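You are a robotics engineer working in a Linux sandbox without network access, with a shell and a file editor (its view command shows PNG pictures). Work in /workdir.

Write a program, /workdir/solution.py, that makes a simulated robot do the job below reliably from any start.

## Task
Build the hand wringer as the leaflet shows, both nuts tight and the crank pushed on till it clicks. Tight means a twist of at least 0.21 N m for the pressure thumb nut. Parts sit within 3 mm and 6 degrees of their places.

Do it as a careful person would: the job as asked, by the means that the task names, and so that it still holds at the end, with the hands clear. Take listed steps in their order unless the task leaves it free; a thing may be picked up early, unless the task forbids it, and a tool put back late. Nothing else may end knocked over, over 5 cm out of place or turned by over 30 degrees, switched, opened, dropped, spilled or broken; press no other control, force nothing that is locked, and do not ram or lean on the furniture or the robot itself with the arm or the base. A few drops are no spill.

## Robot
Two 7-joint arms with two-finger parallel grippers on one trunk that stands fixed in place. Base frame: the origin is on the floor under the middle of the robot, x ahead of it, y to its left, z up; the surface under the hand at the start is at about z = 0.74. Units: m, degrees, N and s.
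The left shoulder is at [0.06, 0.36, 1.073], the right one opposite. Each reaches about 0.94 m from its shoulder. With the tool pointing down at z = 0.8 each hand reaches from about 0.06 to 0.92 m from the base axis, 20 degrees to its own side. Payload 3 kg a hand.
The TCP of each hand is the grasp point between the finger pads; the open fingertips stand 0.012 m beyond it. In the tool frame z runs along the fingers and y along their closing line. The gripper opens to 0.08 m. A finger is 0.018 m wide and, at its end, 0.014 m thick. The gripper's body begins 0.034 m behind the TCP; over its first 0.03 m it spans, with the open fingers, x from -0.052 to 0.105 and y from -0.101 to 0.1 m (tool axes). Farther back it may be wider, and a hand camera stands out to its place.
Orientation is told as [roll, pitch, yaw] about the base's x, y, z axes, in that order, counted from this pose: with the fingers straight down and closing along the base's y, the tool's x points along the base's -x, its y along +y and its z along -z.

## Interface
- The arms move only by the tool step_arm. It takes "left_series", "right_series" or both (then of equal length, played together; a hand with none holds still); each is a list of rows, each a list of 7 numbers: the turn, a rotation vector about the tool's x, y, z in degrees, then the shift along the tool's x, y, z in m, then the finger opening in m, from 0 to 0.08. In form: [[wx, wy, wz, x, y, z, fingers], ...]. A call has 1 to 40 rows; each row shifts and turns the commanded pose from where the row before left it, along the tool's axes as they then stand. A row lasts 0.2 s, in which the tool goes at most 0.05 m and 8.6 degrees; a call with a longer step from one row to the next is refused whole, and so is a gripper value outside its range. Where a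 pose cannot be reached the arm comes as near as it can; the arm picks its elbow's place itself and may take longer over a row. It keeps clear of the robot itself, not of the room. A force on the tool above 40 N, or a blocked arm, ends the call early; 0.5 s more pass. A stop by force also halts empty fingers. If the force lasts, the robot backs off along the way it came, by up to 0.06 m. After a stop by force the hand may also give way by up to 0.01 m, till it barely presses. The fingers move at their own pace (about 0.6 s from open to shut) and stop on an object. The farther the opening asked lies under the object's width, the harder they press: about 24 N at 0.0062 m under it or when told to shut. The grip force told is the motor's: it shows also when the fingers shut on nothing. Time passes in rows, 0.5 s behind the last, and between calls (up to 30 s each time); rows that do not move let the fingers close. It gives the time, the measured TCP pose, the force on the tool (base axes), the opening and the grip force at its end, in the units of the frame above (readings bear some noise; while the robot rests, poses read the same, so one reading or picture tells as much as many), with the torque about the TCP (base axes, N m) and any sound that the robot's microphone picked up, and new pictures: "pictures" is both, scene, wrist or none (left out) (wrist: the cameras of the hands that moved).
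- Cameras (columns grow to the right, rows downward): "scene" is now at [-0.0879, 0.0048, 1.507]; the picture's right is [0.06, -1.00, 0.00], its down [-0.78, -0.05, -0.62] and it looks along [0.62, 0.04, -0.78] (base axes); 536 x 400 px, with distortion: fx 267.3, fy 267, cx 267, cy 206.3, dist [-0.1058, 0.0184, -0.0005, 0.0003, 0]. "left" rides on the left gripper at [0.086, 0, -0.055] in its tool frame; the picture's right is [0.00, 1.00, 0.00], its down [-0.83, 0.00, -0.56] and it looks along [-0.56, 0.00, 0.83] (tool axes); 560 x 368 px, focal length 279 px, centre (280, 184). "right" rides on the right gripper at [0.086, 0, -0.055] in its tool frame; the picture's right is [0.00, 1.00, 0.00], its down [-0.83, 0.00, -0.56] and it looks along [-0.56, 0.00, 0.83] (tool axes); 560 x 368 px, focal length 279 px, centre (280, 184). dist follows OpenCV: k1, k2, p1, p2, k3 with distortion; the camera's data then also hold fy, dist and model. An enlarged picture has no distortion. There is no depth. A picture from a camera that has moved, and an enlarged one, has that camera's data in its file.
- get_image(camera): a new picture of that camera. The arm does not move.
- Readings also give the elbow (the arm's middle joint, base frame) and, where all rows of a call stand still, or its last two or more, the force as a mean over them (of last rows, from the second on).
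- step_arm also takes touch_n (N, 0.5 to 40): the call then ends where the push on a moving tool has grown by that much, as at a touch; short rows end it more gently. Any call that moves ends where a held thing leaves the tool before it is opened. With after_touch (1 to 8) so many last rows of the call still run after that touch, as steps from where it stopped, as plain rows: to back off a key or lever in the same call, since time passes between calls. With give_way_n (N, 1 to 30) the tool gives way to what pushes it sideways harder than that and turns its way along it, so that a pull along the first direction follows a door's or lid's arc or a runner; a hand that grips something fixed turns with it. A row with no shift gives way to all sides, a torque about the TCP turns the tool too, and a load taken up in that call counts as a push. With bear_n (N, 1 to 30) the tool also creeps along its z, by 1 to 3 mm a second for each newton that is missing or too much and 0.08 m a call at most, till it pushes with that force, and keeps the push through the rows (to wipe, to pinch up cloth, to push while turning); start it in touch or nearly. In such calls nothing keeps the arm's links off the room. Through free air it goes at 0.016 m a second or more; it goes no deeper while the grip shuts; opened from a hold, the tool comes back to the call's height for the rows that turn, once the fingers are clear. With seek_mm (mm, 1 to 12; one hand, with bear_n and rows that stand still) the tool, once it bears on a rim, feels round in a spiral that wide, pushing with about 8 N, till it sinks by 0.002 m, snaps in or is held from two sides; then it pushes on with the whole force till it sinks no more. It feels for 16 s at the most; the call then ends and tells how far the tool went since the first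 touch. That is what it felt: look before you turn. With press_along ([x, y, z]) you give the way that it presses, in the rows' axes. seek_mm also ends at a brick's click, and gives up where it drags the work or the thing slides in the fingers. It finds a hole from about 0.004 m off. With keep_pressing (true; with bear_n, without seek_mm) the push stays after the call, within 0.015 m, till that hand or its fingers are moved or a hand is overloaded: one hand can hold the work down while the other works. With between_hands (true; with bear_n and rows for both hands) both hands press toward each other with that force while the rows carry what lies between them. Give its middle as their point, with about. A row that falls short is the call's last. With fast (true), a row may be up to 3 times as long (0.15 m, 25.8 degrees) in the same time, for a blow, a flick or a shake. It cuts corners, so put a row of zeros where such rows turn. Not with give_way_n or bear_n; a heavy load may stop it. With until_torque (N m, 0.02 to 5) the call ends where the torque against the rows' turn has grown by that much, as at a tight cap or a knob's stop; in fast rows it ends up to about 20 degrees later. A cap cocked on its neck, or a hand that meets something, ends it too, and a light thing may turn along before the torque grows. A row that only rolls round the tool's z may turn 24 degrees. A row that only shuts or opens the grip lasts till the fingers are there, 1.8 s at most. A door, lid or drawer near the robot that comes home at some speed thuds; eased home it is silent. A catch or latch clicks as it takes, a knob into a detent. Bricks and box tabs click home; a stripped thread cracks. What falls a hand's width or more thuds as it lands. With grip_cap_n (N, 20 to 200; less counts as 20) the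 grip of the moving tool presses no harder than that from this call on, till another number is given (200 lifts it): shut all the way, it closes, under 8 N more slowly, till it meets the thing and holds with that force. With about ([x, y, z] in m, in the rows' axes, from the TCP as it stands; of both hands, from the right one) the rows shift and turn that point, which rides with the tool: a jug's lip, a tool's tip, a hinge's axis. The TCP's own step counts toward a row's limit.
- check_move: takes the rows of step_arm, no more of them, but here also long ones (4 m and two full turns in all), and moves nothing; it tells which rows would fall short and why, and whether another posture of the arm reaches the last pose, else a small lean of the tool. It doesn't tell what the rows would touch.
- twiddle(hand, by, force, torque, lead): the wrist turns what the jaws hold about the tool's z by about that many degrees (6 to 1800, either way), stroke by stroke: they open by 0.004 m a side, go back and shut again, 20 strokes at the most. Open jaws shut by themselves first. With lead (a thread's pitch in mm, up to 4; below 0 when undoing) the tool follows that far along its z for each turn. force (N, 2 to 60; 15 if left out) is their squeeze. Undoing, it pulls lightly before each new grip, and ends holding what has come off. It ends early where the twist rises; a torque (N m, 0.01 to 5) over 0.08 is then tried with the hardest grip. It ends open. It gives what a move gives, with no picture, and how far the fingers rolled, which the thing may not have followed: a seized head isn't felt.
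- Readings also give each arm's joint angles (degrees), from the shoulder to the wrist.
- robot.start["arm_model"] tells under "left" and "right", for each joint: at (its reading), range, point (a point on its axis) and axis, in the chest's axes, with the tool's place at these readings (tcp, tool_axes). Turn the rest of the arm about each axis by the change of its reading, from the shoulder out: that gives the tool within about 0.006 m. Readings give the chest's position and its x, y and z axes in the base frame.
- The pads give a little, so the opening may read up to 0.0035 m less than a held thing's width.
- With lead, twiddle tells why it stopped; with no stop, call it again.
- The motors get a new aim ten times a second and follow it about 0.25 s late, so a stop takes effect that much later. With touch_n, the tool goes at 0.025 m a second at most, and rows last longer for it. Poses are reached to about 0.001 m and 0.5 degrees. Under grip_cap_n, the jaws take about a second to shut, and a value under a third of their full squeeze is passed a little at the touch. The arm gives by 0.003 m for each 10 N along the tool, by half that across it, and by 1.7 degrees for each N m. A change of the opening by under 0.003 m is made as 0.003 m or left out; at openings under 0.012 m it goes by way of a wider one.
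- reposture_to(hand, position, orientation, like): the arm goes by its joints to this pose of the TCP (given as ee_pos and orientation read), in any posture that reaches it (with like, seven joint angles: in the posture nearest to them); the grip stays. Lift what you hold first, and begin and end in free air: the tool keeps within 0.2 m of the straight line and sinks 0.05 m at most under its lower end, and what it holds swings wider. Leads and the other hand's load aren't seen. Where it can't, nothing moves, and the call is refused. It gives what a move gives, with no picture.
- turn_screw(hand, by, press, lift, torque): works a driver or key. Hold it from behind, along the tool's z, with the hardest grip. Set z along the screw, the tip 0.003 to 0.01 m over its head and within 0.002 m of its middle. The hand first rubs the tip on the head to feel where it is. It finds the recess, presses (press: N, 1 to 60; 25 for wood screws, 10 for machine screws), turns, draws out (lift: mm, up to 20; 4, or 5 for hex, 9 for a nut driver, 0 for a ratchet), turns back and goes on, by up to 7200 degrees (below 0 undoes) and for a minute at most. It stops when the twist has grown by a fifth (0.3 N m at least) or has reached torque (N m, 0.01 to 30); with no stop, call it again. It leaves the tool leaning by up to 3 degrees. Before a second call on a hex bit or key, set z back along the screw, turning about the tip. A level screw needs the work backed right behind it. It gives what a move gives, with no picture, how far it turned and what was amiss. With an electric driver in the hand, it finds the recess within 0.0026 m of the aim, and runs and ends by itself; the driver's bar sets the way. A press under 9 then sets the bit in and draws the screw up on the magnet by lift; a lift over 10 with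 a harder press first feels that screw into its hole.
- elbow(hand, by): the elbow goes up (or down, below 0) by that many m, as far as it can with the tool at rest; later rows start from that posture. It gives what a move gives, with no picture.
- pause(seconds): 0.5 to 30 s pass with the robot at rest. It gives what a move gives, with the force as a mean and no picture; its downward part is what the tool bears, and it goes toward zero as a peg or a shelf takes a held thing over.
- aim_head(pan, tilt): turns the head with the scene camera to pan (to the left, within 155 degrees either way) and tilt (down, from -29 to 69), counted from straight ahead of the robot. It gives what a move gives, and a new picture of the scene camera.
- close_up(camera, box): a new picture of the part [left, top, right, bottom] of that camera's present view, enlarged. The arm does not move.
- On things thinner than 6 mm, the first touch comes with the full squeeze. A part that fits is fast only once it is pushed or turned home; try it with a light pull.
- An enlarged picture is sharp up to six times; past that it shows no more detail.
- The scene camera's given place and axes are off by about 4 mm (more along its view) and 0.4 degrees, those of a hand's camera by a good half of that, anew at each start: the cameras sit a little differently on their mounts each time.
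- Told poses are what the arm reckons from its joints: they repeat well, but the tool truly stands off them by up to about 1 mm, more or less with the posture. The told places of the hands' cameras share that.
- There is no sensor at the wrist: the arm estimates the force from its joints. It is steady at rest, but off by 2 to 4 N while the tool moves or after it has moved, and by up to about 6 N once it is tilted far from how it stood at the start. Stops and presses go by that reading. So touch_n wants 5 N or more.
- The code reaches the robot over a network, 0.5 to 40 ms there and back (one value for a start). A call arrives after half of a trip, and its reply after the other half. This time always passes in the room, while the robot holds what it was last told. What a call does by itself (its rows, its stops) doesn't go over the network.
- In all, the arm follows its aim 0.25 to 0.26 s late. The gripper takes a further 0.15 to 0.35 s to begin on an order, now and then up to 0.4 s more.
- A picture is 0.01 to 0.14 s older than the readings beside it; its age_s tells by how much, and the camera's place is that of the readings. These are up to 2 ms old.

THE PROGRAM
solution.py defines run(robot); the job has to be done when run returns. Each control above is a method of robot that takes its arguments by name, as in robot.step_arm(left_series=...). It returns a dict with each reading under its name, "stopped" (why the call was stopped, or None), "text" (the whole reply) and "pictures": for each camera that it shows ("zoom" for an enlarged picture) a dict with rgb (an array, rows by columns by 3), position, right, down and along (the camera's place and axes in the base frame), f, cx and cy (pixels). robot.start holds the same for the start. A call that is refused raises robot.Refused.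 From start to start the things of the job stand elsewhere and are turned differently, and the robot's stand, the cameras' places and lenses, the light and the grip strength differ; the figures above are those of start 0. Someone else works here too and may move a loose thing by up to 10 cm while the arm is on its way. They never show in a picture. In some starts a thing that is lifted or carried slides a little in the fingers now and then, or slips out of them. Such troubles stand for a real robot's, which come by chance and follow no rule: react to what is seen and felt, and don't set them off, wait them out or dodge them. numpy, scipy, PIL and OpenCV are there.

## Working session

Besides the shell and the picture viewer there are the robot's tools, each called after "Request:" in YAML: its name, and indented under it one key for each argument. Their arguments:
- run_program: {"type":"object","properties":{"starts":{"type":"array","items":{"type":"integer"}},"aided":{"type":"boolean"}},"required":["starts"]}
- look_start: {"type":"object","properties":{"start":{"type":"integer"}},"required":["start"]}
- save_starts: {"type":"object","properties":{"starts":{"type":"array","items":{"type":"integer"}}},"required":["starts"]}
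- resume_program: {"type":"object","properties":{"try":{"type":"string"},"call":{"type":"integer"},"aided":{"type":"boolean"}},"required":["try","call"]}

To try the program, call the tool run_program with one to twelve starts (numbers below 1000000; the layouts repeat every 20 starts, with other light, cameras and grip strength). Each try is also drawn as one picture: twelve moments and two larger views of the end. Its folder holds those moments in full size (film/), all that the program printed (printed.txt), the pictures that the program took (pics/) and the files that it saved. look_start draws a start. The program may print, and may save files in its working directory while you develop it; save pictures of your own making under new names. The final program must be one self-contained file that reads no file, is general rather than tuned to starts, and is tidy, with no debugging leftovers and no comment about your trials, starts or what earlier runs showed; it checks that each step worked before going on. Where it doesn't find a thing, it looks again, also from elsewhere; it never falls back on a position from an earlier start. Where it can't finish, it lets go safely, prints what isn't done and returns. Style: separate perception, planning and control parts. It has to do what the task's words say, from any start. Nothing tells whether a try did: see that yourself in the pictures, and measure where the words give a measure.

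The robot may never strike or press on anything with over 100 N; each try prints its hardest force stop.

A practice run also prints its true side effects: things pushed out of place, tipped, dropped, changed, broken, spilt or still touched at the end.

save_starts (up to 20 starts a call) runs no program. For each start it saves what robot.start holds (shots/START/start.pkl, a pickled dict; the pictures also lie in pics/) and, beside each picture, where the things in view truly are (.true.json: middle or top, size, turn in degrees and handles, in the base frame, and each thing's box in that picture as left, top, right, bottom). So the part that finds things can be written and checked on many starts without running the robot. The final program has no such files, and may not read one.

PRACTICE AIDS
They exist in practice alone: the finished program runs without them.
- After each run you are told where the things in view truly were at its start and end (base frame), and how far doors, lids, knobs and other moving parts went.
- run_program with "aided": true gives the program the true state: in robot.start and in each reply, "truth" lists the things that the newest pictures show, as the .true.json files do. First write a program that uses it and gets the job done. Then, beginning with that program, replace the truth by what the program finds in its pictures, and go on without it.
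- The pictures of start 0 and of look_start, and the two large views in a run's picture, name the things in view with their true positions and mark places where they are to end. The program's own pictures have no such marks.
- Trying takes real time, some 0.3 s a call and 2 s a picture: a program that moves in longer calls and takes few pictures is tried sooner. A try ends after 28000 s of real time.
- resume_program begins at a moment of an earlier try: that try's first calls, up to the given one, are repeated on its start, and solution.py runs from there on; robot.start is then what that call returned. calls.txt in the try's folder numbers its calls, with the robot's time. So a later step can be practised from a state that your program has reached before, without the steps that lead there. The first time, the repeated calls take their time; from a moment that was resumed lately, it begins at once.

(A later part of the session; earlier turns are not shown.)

```bash
cd /workdir && cat src/50_control.py src/60_looking.py dev/dbg.py
```

```text
# ---------------------------------------------------------------- control

class Trouble(Exception):
    """A step did not work; the message says which."""


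class Arms:
    """The two arms with their grippers and cameras."""

    def __init__(self, robot):
        self.robot, self.reading, self.sounds = robot, robot.start, ""
        self.opening = dict.fromkeys(HANDS, WIDE_OPEN)
        self.mount, self.tint = {}, {}
        for hand in HANDS:
            picture = robot.start["pictures"][hand]
            camera = shift(picture["position"])
            camera[:3, :3] = Rotation.from_matrix(np.c_[picture["right"], picture["down"], picture["along"]]).as_matrix()
            self.mount[hand] = inverse(self.pose(hand)) @ camera
            self.tint[hand] = wood_tint(picture["rgb"].astype(np.float32))

    def pose(self, hand):
        pose = shift(self.reading[hand + "_ee_pos"])
        pose[:3, :3] = Rotation.from_euler("xyz", self.reading[hand + "_orientation"], degrees=True).as_matrix()
        return pose @ DOWN

    def width(self, hand):
        return self.reading[hand + "_width"]

    def force(self, hand):
        return np.array(self.reading[hand + "_wrist_force"])

    def note(self, reading):
        self.reading = reading
        self.sounds += "".join(line for line in reading["text"].splitlines() if "heard" in line)
        return reading["stopped"]

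    def rows(self, hand, poses):
        moves = [inverse(before) @ after for before, after in zip([self.pose(hand), *poses], poses)]
        return [[*np.degrees(difference(move, np.eye(4))[3:]).tolist(), *move[:3, 3].tolist(), self.opening[hand]]
                for move in moves]

    def follow(self, paths, **options):
        """Plays a path of poses for each hand named; returns why it stopped early, or None."""
        length = max(map(len, paths.values()))
        series = {hand: self.rows(hand, path + path[-1:] * (length - len(path))) for hand, path in paths.items()}
        for first in range(0, length, 40):
            batch = {hand + "_series": rows[first:first + 40] for hand, rows in series.items()}
            if self.note(self.robot.step_arm(**batch, **options)):
                return self.reading["stopped"]
        return None

    def can_follow(self, hand, poses):
        try:
            reply = self.robot.check_move(**{hand + "_series": self.rows(hand, thinned(np.array(poses), 40))})
        except self.robot.Refused:
            return False
        return "fall short" not in reply["text"]

    def reposture(self, hand, tool):
        """Goes to the pose by the joints, in a posture like the one at the start."""
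        orientation = Rotation.from_matrix((tool @ DOWN)[:3, :3]).as_euler("xyz", degrees=True)
        try:
            self.note(self.robot.reposture_to(hand=hand, position=tool[:3, 3].tolist(), orientation=orientation.tolist(),
                                              like=list(self.robot.start[hand + "_joint angles"])))
        except self.robot.Refused as refusal:
            raise Trouble(f"the {hand} arm cannot get back: {refusal}") from None

    def grip(self, hand, opening):
        self.opening[hand] = opening
        self.follow({hand: [self.pose(hand)] * 2})

    def screw(self, hand, degrees, torque):
        """Turns the nut between the jaws; returns whether the torque was reached."""
        lead = float(np.copysign(THREAD_PITCH, degrees))
        stop = self.note(self.robot.twiddle(hand=hand, by=degrees, force=15, torque=torque, lead=lead))
        self.opening[hand] = min(self.width(hand), WIDE_OPEN)
        return "torque" in (stop or "")

    def as_view(self, hand, picture):
        tool, lens = self.pose(hand), (picture["f"], picture["cx"], picture["cy"])
        blinds = [solid.placed(tool) for solid in fingers(self.width(hand))]
        return View(picture["rgb"], lens, tool @ self.mount[hand], blinds, self.tint[hand])

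    def picture(self, hand):
        self.follow({hand: [self.pose(hand)]}, pictures="wrist")
        return self.reading["pictures"][hand]

    def view(self, hand):
        return self.as_view(hand, self.picture(hand))

    def close_view(self, hand, wide, points, margin):
        """An enlarged picture of where the points show in the wide view."""
        pixels = np.clip(wide.project(points), 0, wide.extent)
        span = np.ptp(pixels, axis=0) + 2 * margin * wide.pixels_per_metre(points.mean(0))
        size = wide.extent * np.clip(np.max(span / wide.extent), 0.25, 1)
        corner = np.clip((pixels.min(0) + pixels.max(0) - size) / 2, 0, wide.extent - size)
        window = np.round(np.r_[corner, corner + size]).astype(int).tolist()
        return self.as_view(hand, self.robot.close_up(camera=hand, box=window)["pictures"]["zoom"])

    def mosaic(self, hand):
        """The whole view at twice the detail, pieced together from four enlarged pictures."""
        plain = self.picture(hand)
        height, width = (size // 2 for size in plain["rgb"].shape[:2])

        def tile(left, top):
            rgb = self.robot.close_up(camera=hand, box=[left, top, left + width, top + height])["pictures"]["zoom"]["rgb"]
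            rgb = cv2.resize(rgb, (2 * width, 2 * height))
            return rgb * (plain["rgb"][top:top + height, left:left + width].mean((0, 1)) / rgb.mean((0, 1)))

        rgb = np.vstack([np.hstack([tile(left, top) for left in (0, width)]) for top in (0, height)]).astype(np.float32)
        self.tint[hand] = wood_tint(rgb)
        return self.as_view(hand, {**plain, "rgb": rgb, **{key: 2 * plain[key] for key in ("f", "cx", "cy")}})


@dataclass(eq=False)
class Hold:
    """A thing in a hand. The tool's pose in the thing's frame was gripped at first and is grasp now."""
    hand: str
    thing: Thing
    gripped: np.ndarray
    grasp: np.ndarray
    width: float
    origin: np.ndarray

    def load(self):
        return apply(inverse(self.grasp), self.thing.shape.points)

    def has_slid(self):
        return distance(self.grasp, self.gripped) > 9 * MM or angle(self.grasp, self.gripped) > 14


class Mover:
    """Moves the hands about the scene and keeps track of what they hold."""

    def __init__(self, arms, reach, scene):
        self.arms, self.reach, self.scene, self.hold = arms, reach, scene, None

    def obstacles(self):
        return obstacles_in(self.scene, self.hold and self.hold.thing)

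    def path(self, hand, corners, pace=1.0):
        ends = zip([self.arms.pose(hand), *corners], corners)
        return [pose for start, goal in ends for pose in self.reach[hand].line(start, goal, pace)]

    def can_visit(self, hand, goals):
        """Whether the arm can go to these poses in turn, each time over the things between them."""
        obstacles = self.obstacles()
        corners = [c for start, goal in zip([self.arms.pose(hand), *goals], goals) for c in obstacles.detour(start, goal)]
        self.park(other_hand(hand))
        return self.arms.can_follow(hand, self.path(hand, corners, 3))

    def play(self, paths, **options):
        stop, hold = self.arms.follow(paths, **options), self.hold
        if hold:
            hold.thing.pose = self.arms.pose(hold.hand) @ inverse(hold.grasp)
            if self.arms.width(hold.hand) < max(hold.width - 5 * MM, 0.4 * hold.width):
                self.hold = None
                self.scene.forget(hold.thing)
                raise Trouble(f"the {hold.thing.shape.name} left the fingers")
        return stop

    def glide(self, hand, *corners, pace=1.0):
        """Straight moves through free air."""
        stop = self.play({hand: self.path(hand, corners, pace)})
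        if stop:
            raise Trouble(f"the {hand} arm was stopped: {stop}")

    def travel(self, hand, goal):
        """Goes up, over everything and down to the goal, with the other hand out of the way."""
        self.park(other_hand(hand))
        self.go(hand, goal)

    def go(self, hand, goal):
        load = self.hold.load() if self.hold and self.hold.hand == hand else None
        *corners, _ = self.obstacles().detour(self.arms.pose(hand), goal, load)
        if corners and np.linalg.norm((corners[-1] - goal)[:2, 3]) < MM:
            self.glide(hand, *corners)
            self.make_sure(hand, corners[-1])
            corners = []
        self.glide(hand, *corners, goal)
        self.make_sure(hand, goal)

    def make_sure(self, hand, goal):
        def arrived():
            return distance(self.arms.pose(hand), goal) < 6 * MM and angle(self.arms.pose(hand), goal) < 3

        if not arrived() and distance(self.arms.pose(hand), goal) < 0.03:
            self.glide(hand, goal, pace=0.5)
        if not arrived():
            raise Trouble(f"the {hand} arm fell short")

    def park(self, hand):
        if distance(self.arms.pose(hand), PARKED[hand]) > 0.03:
            try:
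                self.go(hand, PARKED[hand])
            except Trouble:
                if self.arms.pose(hand)[2, 3] < TABLE_Z + 0.2:
                    self.rise(hand, TABLE_Z + 0.22 - self.arms.pose(hand)[2, 3])
                self.arms.reposture(hand, PARKED[hand])

    def go_both(self, goals):
        obstacles = self.obstacles()
        stop = self.play({hand: self.path(hand, obstacles.detour(self.arms.pose(hand), goal)) for hand, goal in goals.items()})
        if stop:
            raise Trouble(f"the arms were stopped: {stop}")

    def creep(self, hand, goal, stride, touch=10, start=None):
        """Goes slowly along the line from start to the goal; returns whether something was touched on the way."""
        start = self.arms.pose(hand) if start is None else start
        way = difference(goal, start)
        count = int(max(distance(goal, start) / stride, angle(goal, start) / 2)) + 1
        return bool(self.play({hand: [nudged(start, way * (k + 1) / count) for k in range(count)]}, touch_n=touch))

    def take(self, stance, thing):
        """Lowers the open hand round the thing and grips it."""
        hand, tool = stance.hand, stance.tool
        touched = self.creep(hand, backed_off(tool, 0.015), 5 * MM, start=backed_off(tool, 0.05))
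        touched = touched or self.creep(hand, tool, 3 * MM, start=backed_off(tool, 0.015))
        if touched and distance(self.arms.pose(hand), tool) > 3 * MM:
            raise Trouble(f"the fingers met something on the way to the {thing.shape.name}")
        self.arms.grip(hand, 0.0)
        if abs(self.arms.width(hand) - stance.grasp.width + MM) > 3 * MM:
            self.arms.grip(hand, stance.opening)
            raise Trouble(f"the fingers did not close on the {thing.shape.name}")
        miss = difference(inverse(tool) @ self.arms.pose(hand), np.eye(4))
        gripped = stance.grasp.pose @ nudged(np.eye(4), miss * [1, 0, 1, 0, 1, 0])
        self.hold = Hold(hand, thing, gripped, gripped, self.arms.width(hand), thing.pose)

    def let_go(self, opening):
        hold, self.hold = self.hold, None
        self.arms.grip(hold.hand, opening)

    def rise(self, hand, length):
        self.glide(hand, backed_off(self.arms.pose(hand), length), pace=0.6)

    def lay_down(self, pose, opening):
        """Sets the held thing down by touch and lets go of it."""
        hand, tool = self.hold.hand, pose @ self.hold.grasp
        self.travel(hand, raised(tool, 0.04))
        self.creep(hand, raised(tool, 8 * MM), 5 * MM, 8)
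        if self.arms.pose(hand)[2, 3] < tool[2, 3] + 10 * MM:
            self.creep(hand, raised(tool, -1.5 * MM), 2 * MM, 7)
        if self.arms.pose(hand)[2, 3] > tool[2, 3] + 7 * MM:
            self.scene.ground.block(pose[:2, 3])
            raise Trouble(f"something lies where the {self.hold.thing.shape.name} was to be put down")
        self.let_go(opening)
        self.rise(hand, 0.04)


# ---------------------------------------------------------------- looking

# Rounds of survey stations: the cameras' x, the left one's y, the right one's y, their height and slant.
SURVEYS = (((0.42, 0.3, -0.2, 1.22, 12), (0.5, 0.3, -0.2, 1.22, 33)),
           ((0.3, 0.45, -0.05, 1.18, 28), (0.3, 0.1, -0.4, 1.18, 28)),
           ((0.52, 0.45, -0.05, 1.16, 5), (0.52, 0.12, -0.38, 1.16, 5)))
SEEN = 0.45


@dataclass(eq=False)
class Sight:
    """An enlarged and a wide view from one pose of the tool."""
    tool: np.ndarray
    close: View
    wide: View


class Lookout:
    """Moves the hand cameras about and keeps the scene up to date."""

    def __init__(self, mover, planner):
        self.mover, self.planner, self.arms, self.scene = mover, planner, mover.arms, mover.scene
        self.rounds = itertools.cycle(SURVEYS)

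    def survey(self):
        """Pictures of the whole table as pairs of hand and view, each time from other places."""
        views = []
        self.arms.opening = dict.fromkeys(HANDS, WIDE_OPEN)
        for x, *sides, height, slant in next(self.rounds):
            self.mover.go_both({hand: viewing_pose([x, y, height], 0, slant) for hand, y in zip(HANDS, sides)})
            views += [(hand, self.arms.mosaic(hand)) for hand in HANDS]
        return views

    def get_bearings(self):
        """Finds the bed, calibrates both cameras on it and then finds the parts."""
        for _ in SURVEYS:
            pictures = self.survey()
            if self.scene.find_workplace([view for _, view in pictures]):
                break
        else:
            raise Trouble("the bed was not found")
        corrections = {hand: self.calibrate(hand) for hand in HANDS}
        for hand, view in pictures:
            view.remount(corrections[hand])
        views = [view for _, view in pictures]
        self.scene.ground = Ground(views)
        self.scene.update(views)

    def go_and_look(self, thing, hands, slant, like=None, apart_from=()):
        """Takes a camera to a good view of the thing and looks; returns None if none gets there."""
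        options = self.planner.viewpoints(thing, self.scene.cover(thing), self.mover.obstacles(), hands, slant, like)
        options = sorted(itertools.islice(options, 40 if apart_from else 8),
                         key=lambda option: -min([70] + [angle(option[1], pose) for pose in apart_from]))
        for hand, tool in options[:8]:
            if self.mover.can_visit(hand, [tool]):
                self.arms.opening[hand] = WIDE_OPEN
                self.mover.travel(hand, tool)
                return self.look(hand, thing.points(), 0.022)
        return None

    def look(self, hand, points, margin):
        wide = self.arms.view(hand)
        return Sight(self.arms.pose(hand), self.arms.close_view(hand, wide, points, margin), wide)

    def calibrate(self, hand):
        """Corrects the camera's mount from three different views of the bed; returns the correction."""
        sights = []
        for slant in (35, 15, 35, 25, 25):
            sight = self.go_and_look(self.scene.bed, [hand], slant, apart_from=[sight.tool for sight in sights])
            sights += [sight] if sight and self.find_bed([sight.wide], 6) else []
            result = len(sights) > 2 and hand_eye([sight.wide for sight in sights], standing(self.scene.bed.pose))
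            if result:
                correction, self.scene.bed.pose = result
                self.arms.mount[hand] = self.arms.mount[hand] @ correction
                return correction
        raise Trouble(f"the {hand} camera's pictures of the bed do not agree")

    def find_bed(self, views, spread=2.0, others=()):
        """Fits the bed anew, last of all to the widest view; returns whether it was seen."""
        bed, parts = self.scene.bed, [thing for thing in self.scene.assembly() if thing is not self.scene.bed]
        start = standing(bed.pose)
        fit = track(views[::-1], BED, start, (spread, spread, spread / 2.5), (0.15, 0.15, 1), others=[*solids_of(parts), *others])
        if fit.support < SEEN:
            poses = [turned(start, Z, yaw) for yaw in range(-45, 46, 3)]
            shifts = grid(steps(-0.12, 0.12, 4 * MM), steps(-0.12, 0.12, 4 * MM), [0])
            for _, pose in scan(views[-1], BED, poses, shifts, 4 * MM, 0.5, others)[:3]:
                cover = [solid.placed(pose @ inverse(bed.pose)) for solid in solids_of(parts)]
                moved = track(views[-1:], BED, pose, (3, 3, 1), (0.15, 0.15, 1.5), others=[*cover, *others])
                fit = moved if moved.support > max(fit.support, SEEN + 0.1) else fit
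        if fit.support >= SEEN:
            self.scene.move_bed(fit.pose)
        return fit.support >= SEEN

    def loose(self, shape):
        """The loose things of that shape; if none is known, they are searched for."""
        for _ in SURVEYS:
            if not self.scene.loose(shape):
                self.search()
        if not self.scene.loose(shape):
            raise Trouble(f"no {shape.name} was found")
        return self.scene.loose(shape)

    def search(self):
        self.scene.update([view for _, view in self.survey()])

    def inspect(self, thing, pick=None):
        """Measures a loose thing from close by, following it if it has been moved."""
        shape, scene = thing.shape, self.scene
        for _ in range(3):
            sight = self.go_and_look(thing, [pick.hand] if pick else HANDS, 32, pick and pick.tool)
            sight = sight or self.go_and_look(thing, HANDS, 45)
            found = sight and recognise(sight.close, thing, scene.ground, scene.cover(thing))
            if found and found.quality > PLAUSIBLE + 0.2:
                if found.shape is not shape:
                    scene.mistakes.append(replace(thing))
                thing.shape, thing.pose, thing.quality = found.shape, found.pose, found.quality
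                if thing.shape is not shape:
                    raise Trouble(f"a {thing.shape.name} was taken for a {shape.name}")
                return
            scene.mistakes.append(replace(thing))
            others = scene.besides(thing)
            nearby = sight and pick_out(sightings([sight.wide], shape, 1, scene.ground, others), {shape: 1}, others)
            if not nearby or nearby[0].quality < PLAUSIBLE + 0.1:
                break
            thing.pose, pick = nearby[0].pose, None
        scene.forget(thing)
        raise Trouble(f"the {shape.name} is not where it was seen")

    def confirm(self, hand, thing):
        """A last look at the thing from just above it."""
        close = self.look(hand, thing.points(), 0.012).close
        tilt = 0.3 if levelled(thing.shape, thing.pose) is not None else 2
        fit = track([close], thing.shape, thing.pose, (2, 2, 2 * tilt), (tilt, tilt, 2.5), others=self.scene.cover(thing))
        if fit.support < SEEN:
            raise Trouble(f"the {thing.shape.name} is no longer under the hand")
        thing.pose = fit.pose

    def measure_hold(self, hold, sight=None):
        """Finds how the thing sits between the fingers."""
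        sight, shape = sight or self.look(hold.hand, hold.thing.points(), 0.012), hold.thing.shape
        tool, pitch = sight.tool, 8 if shape.size < 0.1 else 3
        fit = track([sight.close], shape, tool @ inverse(hold.grasp), (4, 1.3, 4), (0.5, pitch, 0.5), tool)
        if fit.support < SEEN + 0.15:
            wider = track([sight.wide], shape, tool @ inverse(hold.grasp), (10, 1.3, 10), (1, 3 * pitch, 1), tool)
            wider = track([sight.close], shape, wider.pose, (2, 1.3, 2), (1, 3, 1), tool)
            fit = wider if wider.support > fit.support + 0.08 else fit
        if fit.support < SEEN:
            raise Trouble(f"the {shape.name} does not show between the fingers")
        hold.thing.pose = tempered(sight.close, shape, fit.pose, tool @ inverse(hold.gripped), tool[:3, 1])
        hold.grasp = inverse(hold.thing.pose) @ tool

    def measure_seated(self, seat, thing, sight):
        """Fits the thing near its seat; returns its offset along and about the bed's axes, or None."""
        self.find_bed([sight.close, sight.wide])
        bed, cover = self.scene.bed.pose, self.scene.cover(thing)
        ideal = seat.shape.nearest_twin(bed @ seat.pose, thing.pose)
        fits = [track([sight.close], seat.shape, raised(ideal, height), (1.2, 1.2, 3), (1, 1, 1), bed, cover)
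                for height in np.arange(0, seat.lead + 0.01, 0.01)]
        fit = max(fits, key=lambda fit: fit.support + 0.08 * (fit is fits[0]))
        if fit.support < SEEN:
            return None
        thing.pose = fit.pose
        return difference(inverse(bed) @ fit.pose, inverse(bed) @ ideal)

    def check(self, seat, thing, hand):
        """The offset of the thing from its seat, looked at from up to three places; None if it is not there."""
        visited, like = [], self.arms.pose(hand)
        for slant in (55, 40, 30):
            sight = self.go_and_look(thing, HANDS if visited else [hand], slant, like, visited)
            offset = sight and self.measure_seated(seat, thing, sight)
            if offset is not None:
                return offset
            visited.append(sight.tool if sight else like)
        return None



# ======== DEBUG
import pickle, time, traceback, sys
np.set_printoptions(precision=2, suppress=True, linewidth=200)
def mmdeg(d): return np.r_[d[:3]*1e3, np.degrees(d[3:])]
_LOG = open('log.txt', 'w', buffering=1); _N = [0]; _B = [None]; _CALLS=[0]
def log(*a): print(f'[{_CALLS[0]} t{_B[0].arms.reading["time"]:.0f} c{time.process_time():.0f}]', *a, file=_LOG)
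def _pack(v): return dict(png=cv2.imencode('.webp', np.clip(v.rgb, 0, 255).astype(np.uint8), [cv2.IMWRITE_WEBP_QUALITY, 95])[1], lens=(v.f, *(v.centre + .5)), camera=v.camera, blinds=[(s.pose, s.half) for s in v.blinds], tint=v.tint)
def _sol(ss): return [(s.pose, s.half, s.round) for s in ss]
def keep(name, views, **extra):
    _N[0] += 1
    pickle.dump(dict(views=[_pack(v) for v in views], **extra), open(f'k{_N[0]:03d}_{name}.pkl', 'wb'))
    return f'k{_N[0]:03d}'
def short(shape): return shape.name.split()[0][:3] + shape.name.split()[-1][:2]
_track = track
_LAST = [None]
def track(views, shape, pose, shifts_mm, turns_degrees, frame=np.eye(4), others=()):
    fit = _track(views, shape, pose, shifts_mm, turns_degrees, frame, others)
    who = sys._getframe(1).f_code.co_name
    if who not in ('measure_seated', 'recognise', '<listcomp>'):
        k = keep(who + '_' + short(shape), views, shape=shape.name, prior=pose, pose=fit.pose, spreads=(shifts_mm, turns_degrees), frame=frame, others=_sol(others))
        log(' ', k, who, short(shape), f's={fit.support:.2f} n={fit.count}', mmdeg(difference(inverse(frame) @ fit.pose, inverse(frame) @ pose)))
    elif who == 'measure_seated' and (_LAST[0] is None or fit.support > _LAST[0].support): _LAST[0] = fit
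    return fit
_recognise = recognise
def recognise(view, thing, ground, others):
    r = _recognise(view, thing, ground, others)
    k = keep('recognise_' + short(thing.shape), [view], shape=r.shape.name, prior=thing.pose, pose=r.pose, others=_sol(others), was=thing.shape.name)
    log(' ', k, 'recognise', short(thing.shape), '->', short(r.shape), f'q={r.quality:.2f}', r.pose[:3, 3] * 1e3, 'd', mmdeg(difference(r.pose, r.shape.nearest_twin(thing.pose, r.pose))), 'flat' if levelled(r.shape, r.pose) is not None else 'LEAN')
    return r
def wrap(cls, name, before=None, after=None):
    f = getattr(cls, name)
    def g(self, *a, **k):
        if before: before(self, *a, **k)
        try: r = f(self, *a, **k)
        except Trouble as e:
            if not getattr(e, 'told', 0): e.told = 1; log('TROUBLE in', name, ':', e)
            raise
        if after: after(self, r, *a, **k)
        return r
    setattr(cls, name, g)
def _ms(self, r, seat, thing, sight):
    k = keep('seated_' + short(seat.shape), [sight.close], shape=seat.shape.name, prior=self.scene.bed.pose @ seat.pose, pose=thing.pose, others=_sol(self.scene.cover(thing)), bed=self.scene.bed.pose)
    log(' ', k, 'SEATED', short(seat.shape), f'end {np.sign(seat.pose[0, 3]):.0f} s={_LAST[0].support:.2f}', None if r is None else mmdeg(r)); _LAST[0] = None
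wrap(Lookout, 'measure_seated', after=_ms)
wrap(Lookout, 'calibrate', after=lambda s, r, h: log('mount', h, mmdeg(difference(r, np.eye(4))), 'bed', s.scene.bed.pose[:3, 3] * 1e3, round(heading(s.scene.bed.pose[:3, 0]), 2)))
def _upd(s, r, views):
    k = keep('survey', views, things=[(t.shape.name, t.pose, t.quality, t.fixed) for t in s.things])
    log(k, 'stock', ' '.join(f'{short(t.shape)}:{t.quality:.2f}' for t in s.things if not t.fixed), 'missing', [short(x) for x in s.missing(s.things)])
wrap(Scene, 'update', after=_upd)
def _way(s, r, ways):
    if not r: return log('NOWAY', sys._getframe(2).f_code.co_name)
    p, e = r; R = s.planner.reach[p.hand]
    log('WAY', sys._getframe(2).f_code.co_name, p.hand, 'pick', p.tool[:3, 3], f'yaw {R.wrist(p.tool)[0]:.0f} lean {lean_of(p.tool):.0f} open {p.opening:.3f} w {p.grasp.width:.3f} cost {p.cost:.1f}', 'end', e.tool[:3, 3], f'yaw {R.wrist(e.tool)[0]:.0f} lean {lean_of(e.tool):.0f} open {e.opening:.3f} cost {e.cost:.1f}')
wrap(Builder, 'first_feasible', after=_way)
wrap(Builder, 'slide', before=lambda s, r, l: log('SLIDE', short(r.shape), round(l * 1e3, 2)))
wrap(Builder, 'set_aside', before=lambda s, t: log('ASIDE', short(t.shape)))
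wrap(Insertion, 'back_out', before=lambda s: log('MISS', short(s.seat.shape), f'depth {s.depth * 1e3:.1f} lead {s.seat.lead * 1e3:.0f}'))
wrap(Insertion, 'feed', after=lambda s, r, d, *a: log('  feed', short(s.seat.shape), r, f'to {d * 1e3:.1f} at {s.depth * 1e3:.1f}', 'off', mmdeg(difference(inverse(s.scene.bed.pose) @ s.arms.pose(s.hand), inverse(s.scene.bed.pose) @ s.tool_at(s.depth)))))
wrap(Insertion, 'push_till_click', after=lambda s, r: log('CLICK', f'depth {s.depth * 1e3:.1f}', s.arms.force(s.hand)))
wrap(Lookout, 'measure_hold', after=lambda s, r, h, *a: log('    held', mmdeg(difference(inverse(h.grasp), inverse(h.gripped)))))
wrap(Builder, 'advance'); wrap(Builder, 'recover', before=lambda s: log('recover', s.mover.hold and short(s.mover.hold.thing.shape)))
wrap(Mover, 'lay_down'); wrap(Lookout, 'get_bearings')
def _creep(s, r, hand, goal, *a, **k): log('  creep', 'TOUCH' if r else 'free', mmdeg(difference(s.arms.pose(hand), goal)), 'F', np.array(s.arms.reading[hand + '_wrist_force']), 'w', s.arms.width(hand))
wrap(Mover, 'creep', after=_creep)
def _fol(s, r, paths, **k):
    if r and 'touch_n' not in k: log('  STOP', r)
    for line in s.reading['text'].splitlines():
        if 'heard' in line or 'short' in line: log('  TEXT', line[:200])
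wrap(Arms, 'follow', after=_fol)
wrap(Arms, 'can_follow', after=lambda s, r, h, p: r or log('  cannot follow', h, p[-1][:3, 3]))
wrap(Arms, 'screw', after=lambda s, r, h, *a: log('SCREW', a, r, s.reading['stopped'], s.reading.get('fingers rolled'), s.pose(h)[:3, 3] * 1e3, [l for l in s.reading['text'].splitlines() if 'heard' in l]))
class _Count:
    def __init__(self, robot): self._r = robot; self.start = robot.start; self.Refused = robot.Refused
    def __getattr__(self, n):
        f = getattr(self._r, n)
        def g(**k):
            _CALLS[0] += 1
            return f(**k)
        return g
_init = Builder.__init__
def _newinit(self, robot): _init(self, robot); _B[0] = self
Builder.__init__ = _newinit
def _state(b):
    return dict(things=[(t.shape.name, t.pose, t.quality, t.fixed) for t in b.scene.things], mount=b.arms.mount, tint=b.arms.tint, opening=dict(b.arms.opening),
                ground=(b.scene.ground.table, b.scene.ground.bare.astype(np.float16), _sol(b.scene.ground.boards)), tight=[s in b.tight for s in b.seats], parts=[s.part and b.scene.things.index(s.part) for s in b.seats])
def _save(b, *a): pickle.dump(_state(b), open(f'state{_CALLS[0]:04d}.pkl', 'wb'))
wrap(Builder, 'advance', before=_save)
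UPTO = 99
_steps = make_steps
def make_steps(): return _steps()[:UPTO]
_run = run
def run(robot):
    try: _run(_Count(robot))
    except Exception: log(traceback.format_exc()); print(traceback.format_exc()[-600:])
    import resource; log('END'); print('cpu', round(time.process_time()), 'MB', resource.getrusage(0).ru_maxrss // 1024, 'misses', sum('MISS' in l for l in open('log.txt')), 'troubles', sum('TROUBLE' in l for l in open('log.txt')))
```

```bash
cd /workdir; for s in 40 41 42 43 44 45 46 47; do echo "== $s"; grep -E "TROUBLE|MISS|SLIDE|NOWAY|STOP|ASIDE" runs/014_start$s/log.txt | cut -c1-130 | sed -E 's/ t[0-9]+ c[0-9]+//' | awk '{k=$0; sub(/^\[[0-9]+\]/,"",k); if (k!=p) print; p=k}' | head -32; done
```

```text
== 40
[351] MISS rubbu depth 37.7 lead 37
[357] MISS rubbu depth 39.5 lead 37
[364] MISS rubbu depth 22.9 lead 37
[370] MISS rubbu depth 38.7 lead 37
[376] MISS rubbu depth 38.9 lead 37
[382] MISS rubbu depth 39.0 lead 37
[427] TROUBLE in advance : the rubber buffer does not sit in its place
[434] TROUBLE in advance : a middle bearing block was taken for a rubber buffer
[474] TROUBLE in advance : the rubber buffer is not where it was seen
[586] TROUBLE in advance : a lower bearing block was taken for a rubber buffer
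[628] TROUBLE in advance : the rubber buffer is not where it was seen
[784] NOWAY advance
[790] TROUBLE in advance : the rubber buffer is no longer under the hand
[801] TROUBLE in advance : the rubber buffer is not where it was seen
[909] NOWAY advance
[914] TROUBLE in advance : the rubber buffer is no longer under the hand
== 41
[85] TROUBLE in advance : the lower bearing block does not sit in its place
[195] TROUBLE in advance : a top bearing block was taken for a lower bearing block
[229] TROUBLE in advance : the lower bearing block is not where it was seen
== 42
[175] SLIDE crero 1.21
[365] MISS rubbu depth 38.4 lead 37
[434] TROUBLE in advance : the bed does not show under the hand
[491] MISS topba depth 24.8 lead 25
[498] MISS topba depth 18.9 lead 25
[502] TROUBLE in advance : the bed does not show under the hand
[560] MISS topba depth 19.8 lead 25
[564] TROUBLE in advance : the top bar has slid in the fingers
[590] TROUBLE in advance : the bed does not show under the hand
== 43
[64]   STOP stopped in row 4 (left hand): the held thing left the tool; the commanded pose is now the measured one
[64] TROUBLE in advance : the lower bearing block left the fingers
[262] TROUBLE in advance : the middle bearing block has slid in the fingers
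[294] MISS midbl depth 76.3 lead 91
[338] SLIDE redro -1.47
[436] MISS rubbu depth 38.3 lead 37
[443] MISS rubbu depth 21.9 lead 37
[507] TROUBLE in advance : the bed does not show under the hand
== 44
[86] TROUBLE in advance : the lower bearing block is not where it was seen
[125] TROUBLE in recover : the left arm cannot get back: it found no way there; nothing moved
== 45
[86] NOWAY advance
[115] TROUBLE in advance : the fingers met something on the way to the lower bearing block
[123] NOWAY advance
[129] TROUBLE in advance : the fingers met something on the way to the lower bearing block
[137] NOWAY advance
[143] TROUBLE in advance : the fingers met something on the way to the lower bearing block
[151] NOWAY advance
[157] TROUBLE in advance : the fingers met something on the way to the lower bearing block
[165] NOWAY advance
[171] TROUBLE in advance : the fingers met something on the way to the lower bearing block
[179] NOWAY advance
[185] TROUBLE in advance : the fingers met something on the way to the lower bearing block
[193] NOWAY advance
[199] TROUBLE in advance : the fingers met something on the way to the lower bearing block
[207] NOWAY advance
[213] TROUBLE in advance : the fingers met something on the way to the lower bearing block
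[221] NOWAY advance
[227] TROUBLE in advance : the fingers met something on the way to the lower bearing block
[235] NOWAY advance
[241] TROUBLE in advance : the fingers met something on the way to the lower bearing block
[249] NOWAY advance
[255] TROUBLE in advance : the fingers met something on the way to the lower bearing block
[263] NOWAY advance
[269] TROUBLE in advance : the fingers met something on the way to the lower bearing block
[277] NOWAY advance
[283] TROUBLE in advance : the fingers met something on the way to the lower bearing block
[291] NOWAY advance
[297] TROUBLE in advance : the fingers met something on the way to the lower bearing block
== 46
[179] SLIDE crero -1.21
[196] SLIDE crero 0.76
[305] SLIDE redro 1.33
[322] SLIDE redro -0.73
[420] MISS rubbu depth 38.2 lead 37
[427] MISS rubbu depth 22.5 lead 37
[466] MISS rubbu depth 38.3 lead 37
[473] MISS rubbu depth 22.3 lead 37
[506] TROUBLE in advance : the bed does not show under the hand
[538] MISS topba depth 20.0 lead 25
[542] TROUBLE in advance : the bed does not show under the hand
[599] MISS topba depth 25.2 lead 25
[603] TROUBLE in advance : the bed does not show under the hand
[651] TROUBLE in advance : the top bar does not sit in its place
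[682] NOWAY advance
[682] NOWAY relay
[682] TROUBLE in advance : no grasp takes the top bar where it has to go
[690] NOWAY advance
[690] NOWAY relay
[690] TROUBLE in advance : no grasp takes the top bar where it has to go
[698] NOWAY advance
[698] NOWAY relay
[698] TROUBLE in advance : no grasp takes the top bar where it has to go
== 47
[84] NOWAY advance
[206] SLIDE crero 0.75
[313] SLIDE redro -0.79
[332] SLIDE redro 1.09
[433] MISS rubbu depth 38.8 lead 37
[469] MISS rubbu depth 38.0 lead 37
[488] TROUBLE in advance : the rubber buffer does not sit in its place
[513] MISS rubbu depth 37.9 lead 37
[519] MISS rubbu depth 37.8 lead 37
[526] MISS rubbu depth 21.9 lead 37
[532] MISS rubbu depth 38.3 lead 37
[538] MISS rubbu depth 37.8 lead 37
[544] MISS rubbu depth 38.0 lead 37
[551] MISS rubbu depth 21.8 lead 37
[557] MISS rubbu depth 38.9 lead 37
[558] TROUBLE in advance : the rubber buffer does not go into its place
[577] TROUBLE in advance : the rubber buffer is no longer under the hand
[636] TROUBLE in advance : the bed does not show under the hand
```

```bash
cd /workdir && cat src/20_vision.py
```

```text
# ---------------------------------------------------------------- perception: pictures and model fits

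def colour_features(rgb):
    logs = np.log(cv2.GaussianBlur(rgb, (0, 0), 0.8) + 4)
    return np.dstack([logs[..., 0] - logs[..., 1], logs[..., 1] - logs[..., 2], logs.mean(2)])


def likeness(features, colour):
    mean, spread = np.float32(colour[0]), np.float32(colour[1])
    return np.exp(-0.5 * np.sum(((features - mean[:features.shape[2]]) / spread[:features.shape[2]]) ** 2, 2))


def gradient_products(rgb):
    logs = np.log(cv2.GaussianBlur(rgb, (0, 0), 1.0) + 25)
    gx, gy = (cv2.Sobel(logs, cv2.CV_32F, *order) / 8 for order in ((1, 0), (0, 1)))
    return np.sum(gx * gx, 2), np.sum(gx * gy, 2), np.sum(gy * gy, 2)


def wood_tint(rgb):
    """The hue of the table's wood in a picture that shows much of it."""
    features = colour_features(rgb)[::4, ::4]
    red, yellow, light = features.transpose(2, 0, 1)
    woody = (red > 0.06) & (red < 0.35) & (yellow > 0.14) & (yellow < 0.5) & (light > 4.5)
    return np.median(features[woody], 0)[:2] if woody.any() else np.float32([0.16, 0.27])


class View:
    """A picture with its camera's pose; blinds are the solids of the hand in front of it."""

    def __init__(self, rgb, lens, camera, blinds, tint):
        self.rgb, self.camera, self.blinds, self.tint = rgb.astype(np.float32), camera, blinds, tint
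        self.f, self.centre = lens[0], np.array(lens[1:]) - 0.5
        self.eye = camera[:3, 3]
        self.extent = np.array(rgb.shape[1::-1])
        self.cache = {}

    def remount(self, correction):
        self.camera = self.camera @ correction
        self.eye = self.camera[:3, 3]

    def cached(self, key, make):
        """Keeps the layers that were used last."""
        value = self.cache.pop(key) if key in self.cache else make()
        self.cache = {**dict(list(self.cache.items())[-9:]), key: value}
        return value

    def to_camera(self, points):
        return (points - self.eye) @ self.camera[:3, :3]

    def project(self, points):
        local = self.to_camera(points)
        return self.f * local[..., :2] / np.maximum(local[..., 2:], 1e-3) + self.centre

    def shows(self, pixels, border=2):
        return np.all((pixels >= border) & (pixels < self.extent - 1 - border), -1)

    def pixels_per_metre(self, point):
        return self.f / max(0.03, self.to_camera(point)[2])

    def normals(self, points, tangents):
        along = unit(self.project(points + 1e-4 * tangents) - self.project(points))
        return np.c_[-along[:, 1], along[:, 0]]

    def silhouette(self, solids, grown=0):
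        """A mask of the pixels that the solids cover."""
        mask = np.zeros(self.rgb.shape[:2], np.uint8)
        for solid in solids:
            points = solid.surface(solid.half.max())
            points = points[self.to_camera(points)[:, 2] > 0.01]
            if len(points) > 2:
                cv2.fillConvexPoly(mask, cv2.convexHull(np.round(self.project(points)).astype(np.int32)), 1)
        return cv2.dilate(mask, np.ones((2 * grown + 1,) * 2, np.uint8)) > 0

    @property
    def clear(self):
        """Where the fingers do not cover the picture."""
        return self.cached("clear", lambda: ~self.silhouette(self.blinds, 3))

    @property
    def features(self):
        """Colours relative to the wood, with the uneven light taken out."""
        def make():
            features = colour_features(self.rgb) - np.float32([*self.tint, 0])
            small = features[::8, ::8]
            wood, blue = (likeness(small[..., :2], colour) * self.clear[::8, ::8] for colour in (WOOD, BLUE))
            light, weight = wood * small[..., 2] + blue * (small[..., 2] - BLUE[0][2]), wood + blue
            overall = (light.sum() + 5.0) / (weight.sum() + 1)
            light, weight = (cv2.GaussianBlur(a.astype(np.float32), (0, 0), 6) for a in (light, weight))
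            features[..., 2] -= cv2.resize((light + 0.02 * overall) / (weight + 0.02), tuple(self.extent))
            return features
        return self.cached("features", make)

    def colour_map(self, colour):
        """How likely each pixel has this colour rather than that of the table or a board."""
        def make():
            ground = self.cached("ground", lambda: [likeness(self.features, c) for c in (WOOD, BLUE)])
            own = likeness(self.features, colour)
            others = sum(g for g, c in zip(ground, (WOOD, BLUE)) if c is not colour)
            return (own / (own + others + 0.04) * self.clear).astype(np.float32)
        return self.cached(colour, make)

    @property
    def detail(self):
        """How much the surroundings of each pixel have edges that run more than one way (0 to 1)."""
        def make():
            xx, xy, yy = (cv2.GaussianBlur(a * self.clear, (0, 0), 10) for a in gradient_products(self.rgb))
            weaker = np.maximum(xx + yy - np.hypot(xx - yy, 2 * xy), 0) / 2
            return weaker / (weaker + 0.025 ** 2)
        return self.cached("detail", make)

    def edge_maps(self, corner, far_corner, pooling):
        """Edge strength in eight directions over a part of the picture, pooled and blurred."""
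        xx, xy, yy = gradient_products(self.rgb[corner[1]:far_corner[1], corner[0]:far_corner[0]])
        power = np.hypot(xx - yy, 2 * xy)
        strength, direction = power / (power + 0.035 ** 2), np.arctan2(2 * xy, xx - yy) * np.float32(4 / np.pi)
        maps = []
        for index in range(8):
            layer = strength * np.clip(1.6 - np.abs((direction - index + 4) % 8 - 4), 0, 1)
            layer = cv2.dilate(layer, np.ones((pooling | 1,) * 2, np.uint8))[pooling // 2::pooling, pooling // 2::pooling]
            maps.append(cv2.GaussianBlur(layer, (0, 0), 0.7))
        return np.array(maps)

    def find_edges(self, pixels, normals, reach):
        """Offset along each normal to the likeliest edge within reach, and its strength (0 to 1)."""
        step = max(0.5, reach / 12)
        offsets = step * np.arange(-int(reach / step) - 3, int(reach / step) + 4)
        blur = max(0.7, round(step))
        smooth = self.cached(("smooth", blur), lambda: cv2.GaussianBlur(self.rgb, (0, 0), blur))
        lines = pixels[:, None] + offsets[:, None] * normals[:, None]
        sideways = np.c_[normals[:, 1], -normals[:, 0]][:, None]
        profile = sum(cv2.remap(smooth, (lines + k * sideways).astype(np.float32), None, cv2.INTER_LINEAR,
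                                borderMode=cv2.BORDER_REPLICATE) for k in (-1.2, 0, 1.2)) / 3
        slope = np.linalg.norm(profile[:, 4:] - profile[:, :-4], axis=2) / (4 * step)
        before, peak, after = slope[:, :-2], slope[:, 1:-1], slope[:, 2:]
        contrast = peak * max(1.0, step) / (profile[:, 3:-3].mean(2) + 25)
        strength = contrast ** 2 / (contrast ** 2 + 0.04 ** 2) * ((peak >= before) & (peak > after))
        best = np.argmax(strength * contrast ** 0.25 * np.exp(-0.5 * (offsets[3:-3] / (0.7 * reach)) ** 2), 1)
        chosen = np.arange(len(best)), best
        fraction = 0.5 * (before - after)[chosen] / np.minimum((before - 2 * peak + after)[chosen], -1e-6)
        return offsets[3:-3][best] + step * np.clip(fraction, -0.5, 0.5), strength[chosen]


def visible_outline(view, shape, pose, others=()):
    points, tangents = shape.outline(pose, view.eye)
    seen = view.shows(view.project(points), 4)
    for solid in (*view.blinds, *others):
        seen &= ~solid.hides(points, view.eye, 0.4 * MM)
    return points[seen], tangents[seen]


def colour_probes(view, shape, pose, margin):
    """Points that show within the coloured solid's silhouette, and others just round it."""
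    points = apply(pose, shape.hull)
    rim = points[cv2.convexHull(view.project(points).astype(np.float32), returnPoints=False).ravel()]
    rim = polyline(np.vstack([rim, rim[:1]]) / MM, shape.size / MM / 10)
    middle, sight = rim[:, :3].mean(0), unit(rim[:, :3] - view.eye)
    outward = unit(np.cross(rim[:, 3:], sight))
    outward *= np.sign(np.sum(outward * (rim[:, :3] - middle), 1))[:, None]
    inside = np.vstack([middle + share * (rim[:, :3] - middle) for share in (0.45, 0.8)])
    return inside, rim[:, :3] + margin * outward


def scan(view, shape, poses, shifts, tolerance, colour_weight=1.0, others=()):
    """For each pose the shift that matches the picture best: a list of (score, pose), best first."""
    scale = view.pixels_per_metre(poses[0][:3, 3])
    pooling = max(1, round(tolerance * scale / 1.5))
    corners = np.vstack([apply(pose, thinned(shape.points, 60)) for pose in poses])
    reach = np.linalg.norm(shifts, axis=1).max() * scale * 1.3 + 6 * pooling + 10
    corner = np.clip(view.project(corners).min(0) - reach, 0, view.extent - 1).astype(int)
    far_corner = np.clip(view.project(corners).max(0) + reach, 0, view.extent).astype(int)
    if np.any(far_corner - corner < 4 * pooling):
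        return []
    edges = view.edge_maps(corner, far_corner, pooling)
    pooled = np.s_[corner[1] + pooling // 2:far_corner[1]:pooling, corner[0] + pooling // 2:far_corner[0]:pooling]
    clear = np.pad(view.clear[pooled], 1).astype(np.float32)
    colour = np.pad(view.colour_map(shape.colour)[pooled], 1) if colour_weight else clear
    edges = np.pad(edges, ((0, 0), (1, 1), (1, 1))) * clear
    offsets = (shifts @ view.camera[:3, :3]).astype(np.float32)[:, None]
    origin = ((view.centre - corner - pooling // 2) / pooling + 1.5).astype(np.float32)

    def mean_at(layers, points, first=0):
        local = view.to_camera(points).astype(np.float32) + offsets
        zoom = np.float32(view.f / pooling) / np.maximum(local[..., 2], 0.01)
        column = np.clip((local[..., 0] * zoom + origin[0]).astype(np.int32), 0, clear.shape[1] - 1)
        row = np.clip((local[..., 1] * zoom + origin[1]).astype(np.int32), 0, clear.shape[0] - 1)
        index = row * clear.shape[1] + column
        return layers.take(index + first * clear.size).sum(1) / (clear.take(index).sum(1) + 0.1 * len(points))

    results = []
    for pose in poses:
        points, tangents = shape.outline(pose, view.eye)
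        seen = np.ones(len(points), bool)
        for solid in others:
            seen &= ~solid.hides(points, view.eye)
        points, tangents = thinned(points[seen], 160), thinned(tangents[seen], 160)
        if len(points) < 10:
            continue
        normals = view.normals(points, tangents)
        score = mean_at(edges, points, np.round(np.arctan2(normals[:, 1], normals[:, 0]) * 8 / np.pi).astype(int) % 8)
        if colour_weight:
            inside, outside = colour_probes(view, shape, pose, 0.8 * tolerance + 1.5 * MM)
            score = score + colour_weight * (mean_at(colour, inside) - 0.7 * mean_at(colour, outside))
        results.append((float(score.max()), shift(shifts[score.argmax()]) @ pose))
    return sorted(results, key=lambda result: -result[0])


def stiffness(shifts_mm, turns_degrees, frame=np.eye(4)):
    """Weights that hold a fit to its prior, from the spreads along and about the frame's axes."""
    spreads = np.r_[np.broadcast_to(shifts_mm, 3) * MM, np.radians(np.broadcast_to(turns_degrees, 3))]
    axes = np.kron(np.eye(2), frame[:3, :3])
    return axes @ np.diag(spreads ** -2.0) @ axes.T


@dataclass(eq=False)
class Fit:
    """A fitted pose; support is the share of its edges found, weights its inverse covariance."""
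    pose: np.ndarray
    support: float = 0.0
    count: int = 0
    weights: np.ndarray = None


def refine(views, shape, pose, hold, reach, prior=None, others=()):
    """Draws the model's edges onto those in the pictures, starting within reach (m) of them."""
    prior = pose if prior is None else prior
    for share in (1.0, 0.7, 0.45, 0.25, 0.1, 0.0):
        slopes, misses, trusts, scales = [], [], [], []
        for view in views:
            points, tangents = visible_outline(view, shape, pose, others)
            if len(points) < 5:
                continue
            scale = view.pixels_per_metre(pose[:3, 3])
            pixels_reach = max(share * reach * scale, 2.5, 0.6 * MM * scale)
            normals, local = view.normals(points, tangents), view.to_camera(points)
            miss, strength = view.find_edges(view.project(points), normals, pixels_reach)
            across = np.c_[normals, -np.sum(normals * local[:, :2], 1) / local[:, 2]] * view.f / local[:, 2:]
            across = across @ view.camera[:3, :3].T
            slopes.append(np.c_[across, np.cross(points - pose[:3, 3], across)])
            misses.append(miss)
            trusts.append(strength)
            scales.append(np.full(len(miss), pixels_reach / 3))
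        if not slopes:
            return Fit(pose)
        slopes, misses, trusts, scales = map(np.concatenate, (slopes, misses, trusts, scales))
        step, off = np.zeros(6), difference(pose, prior)
        for widening in (3, 1.5, 1, 1):
            weight = trusts / (1 + ((misses - slopes @ step) / (widening * scales)) ** 2) ** 2 / (1.5 * scales) ** 2
            weights = slopes.T @ (slopes * weight[:, None])
            step = np.linalg.solve(weights + hold, slopes.T @ (weight * misses) - hold @ off)
        pose = nudged(pose, step)
    found = trusts * np.exp(-0.5 * ((misses - slopes @ step) / (1.5 * scales)) ** 2)
    return Fit(pose, float(found.mean()), len(found), weights)


def track(views, shape, pose, shifts_mm, turns_degrees, frame=np.eye(4), others=()):
    """Fits the shape near the pose, searching twice as far as the spreads along and about the frame's axes."""
    windows = 2 * MM * np.broadcast_to(shifts_mm, 3)
    tolerance = max(MM, windows.max() / 8)
    shifts = grid(*[steps(-w, w, tolerance) if w > 2.5 * MM else [0] for w in windows]) @ frame[:3, :3].T
    loosest = np.argmax(turns_degrees)
    swing, step = 2 * turns_degrees[loosest], np.degrees(3 * tolerance / shape.size)
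    poses = [turned(pose, frame[:3, loosest], a) for a in (steps(-swing, swing, step) if swing > step else [0])]
    starts = [pose] + [start for _, start in scan(views[0], shape, poses, shifts, tolerance, 0, others)[:2]]
    hold = stiffness(shifts_mm, turns_degrees, frame)
    fits = [refine(views, shape, start, hold, 1.5 * tolerance, pose, others) for start in starts]
    return max(fits, key=lambda fit: fit.support + 0.03 * (fit is fits[0]))


def tempered(view, shape, seen, expected, pivot):
    """The seen pose drawn toward the expected one in depth and about the pivot axis, as far as they agree otherwise."""
    middle = visible_outline(view, shape, seen)[0].mean(0)
    sight, change = unit(middle - view.eye), expected @ inverse(seen)
    offset, swing = apply(change, middle) - middle, difference(change, np.eye(4))[3:] @ pivot
    aside = np.linalg.norm(np.cross(offset, sight))
    trust = 0.85 / (1 + (aside / (1.5 * MM)) ** 4 + (swing * shape.size / (4.5 * MM)) ** 4)
    return nudged(shift(middle), trust * np.r_[(offset @ sight) * sight, swing * pivot]) @ shift(-middle) @ seen


def hand_eye(views, bed):
    """The correction to a camera's told pose that makes its pictures of the bed agree, and the bed's pose."""
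    fits = [track([view], BED, bed, (6, 6, 4), (0.4, 0.4, 1.5)) for view in views]
    pairs = [(view, refine([view], BED, fit.pose, stiffness(6, 2), 2 * MM)) for view, fit in zip(views, fits)]
    pairs = [(view, fit) for view, fit in pairs if fit.support > 0.55]
    arm_error = np.linalg.inv(stiffness(0.5, 0.08))
    roots = [np.linalg.cholesky(np.linalg.inv(np.linalg.inv(fit.weights + np.eye(6)) + arm_error)).T for _, fit in pairs]
    spreads = np.r_[np.array([3, 3, 4]) * MM, np.radians([0.3, 0.3, 0.3]), np.array([10, 10, 0.5]) * MM, np.radians(3)]

    def unpack(scaled):
        values = scaled * spreads
        return nudged(np.eye(4), values[:6]), nudged(bed, np.r_[values[6:9], 0, 0, values[9]])

    def misfit(scaled):
        correction, pose = unpack(scaled)
        return np.concatenate([root @ difference(view.camera @ correction @ inverse(view.camera) @ fit.pose, pose)
                               for (view, fit), root in zip(pairs, roots)] + [scaled])

    return unpack(least_squares(misfit, np.zeros(10), loss="soft_l1", f_scale=2).x) if len(pairs) > 1 else None
```

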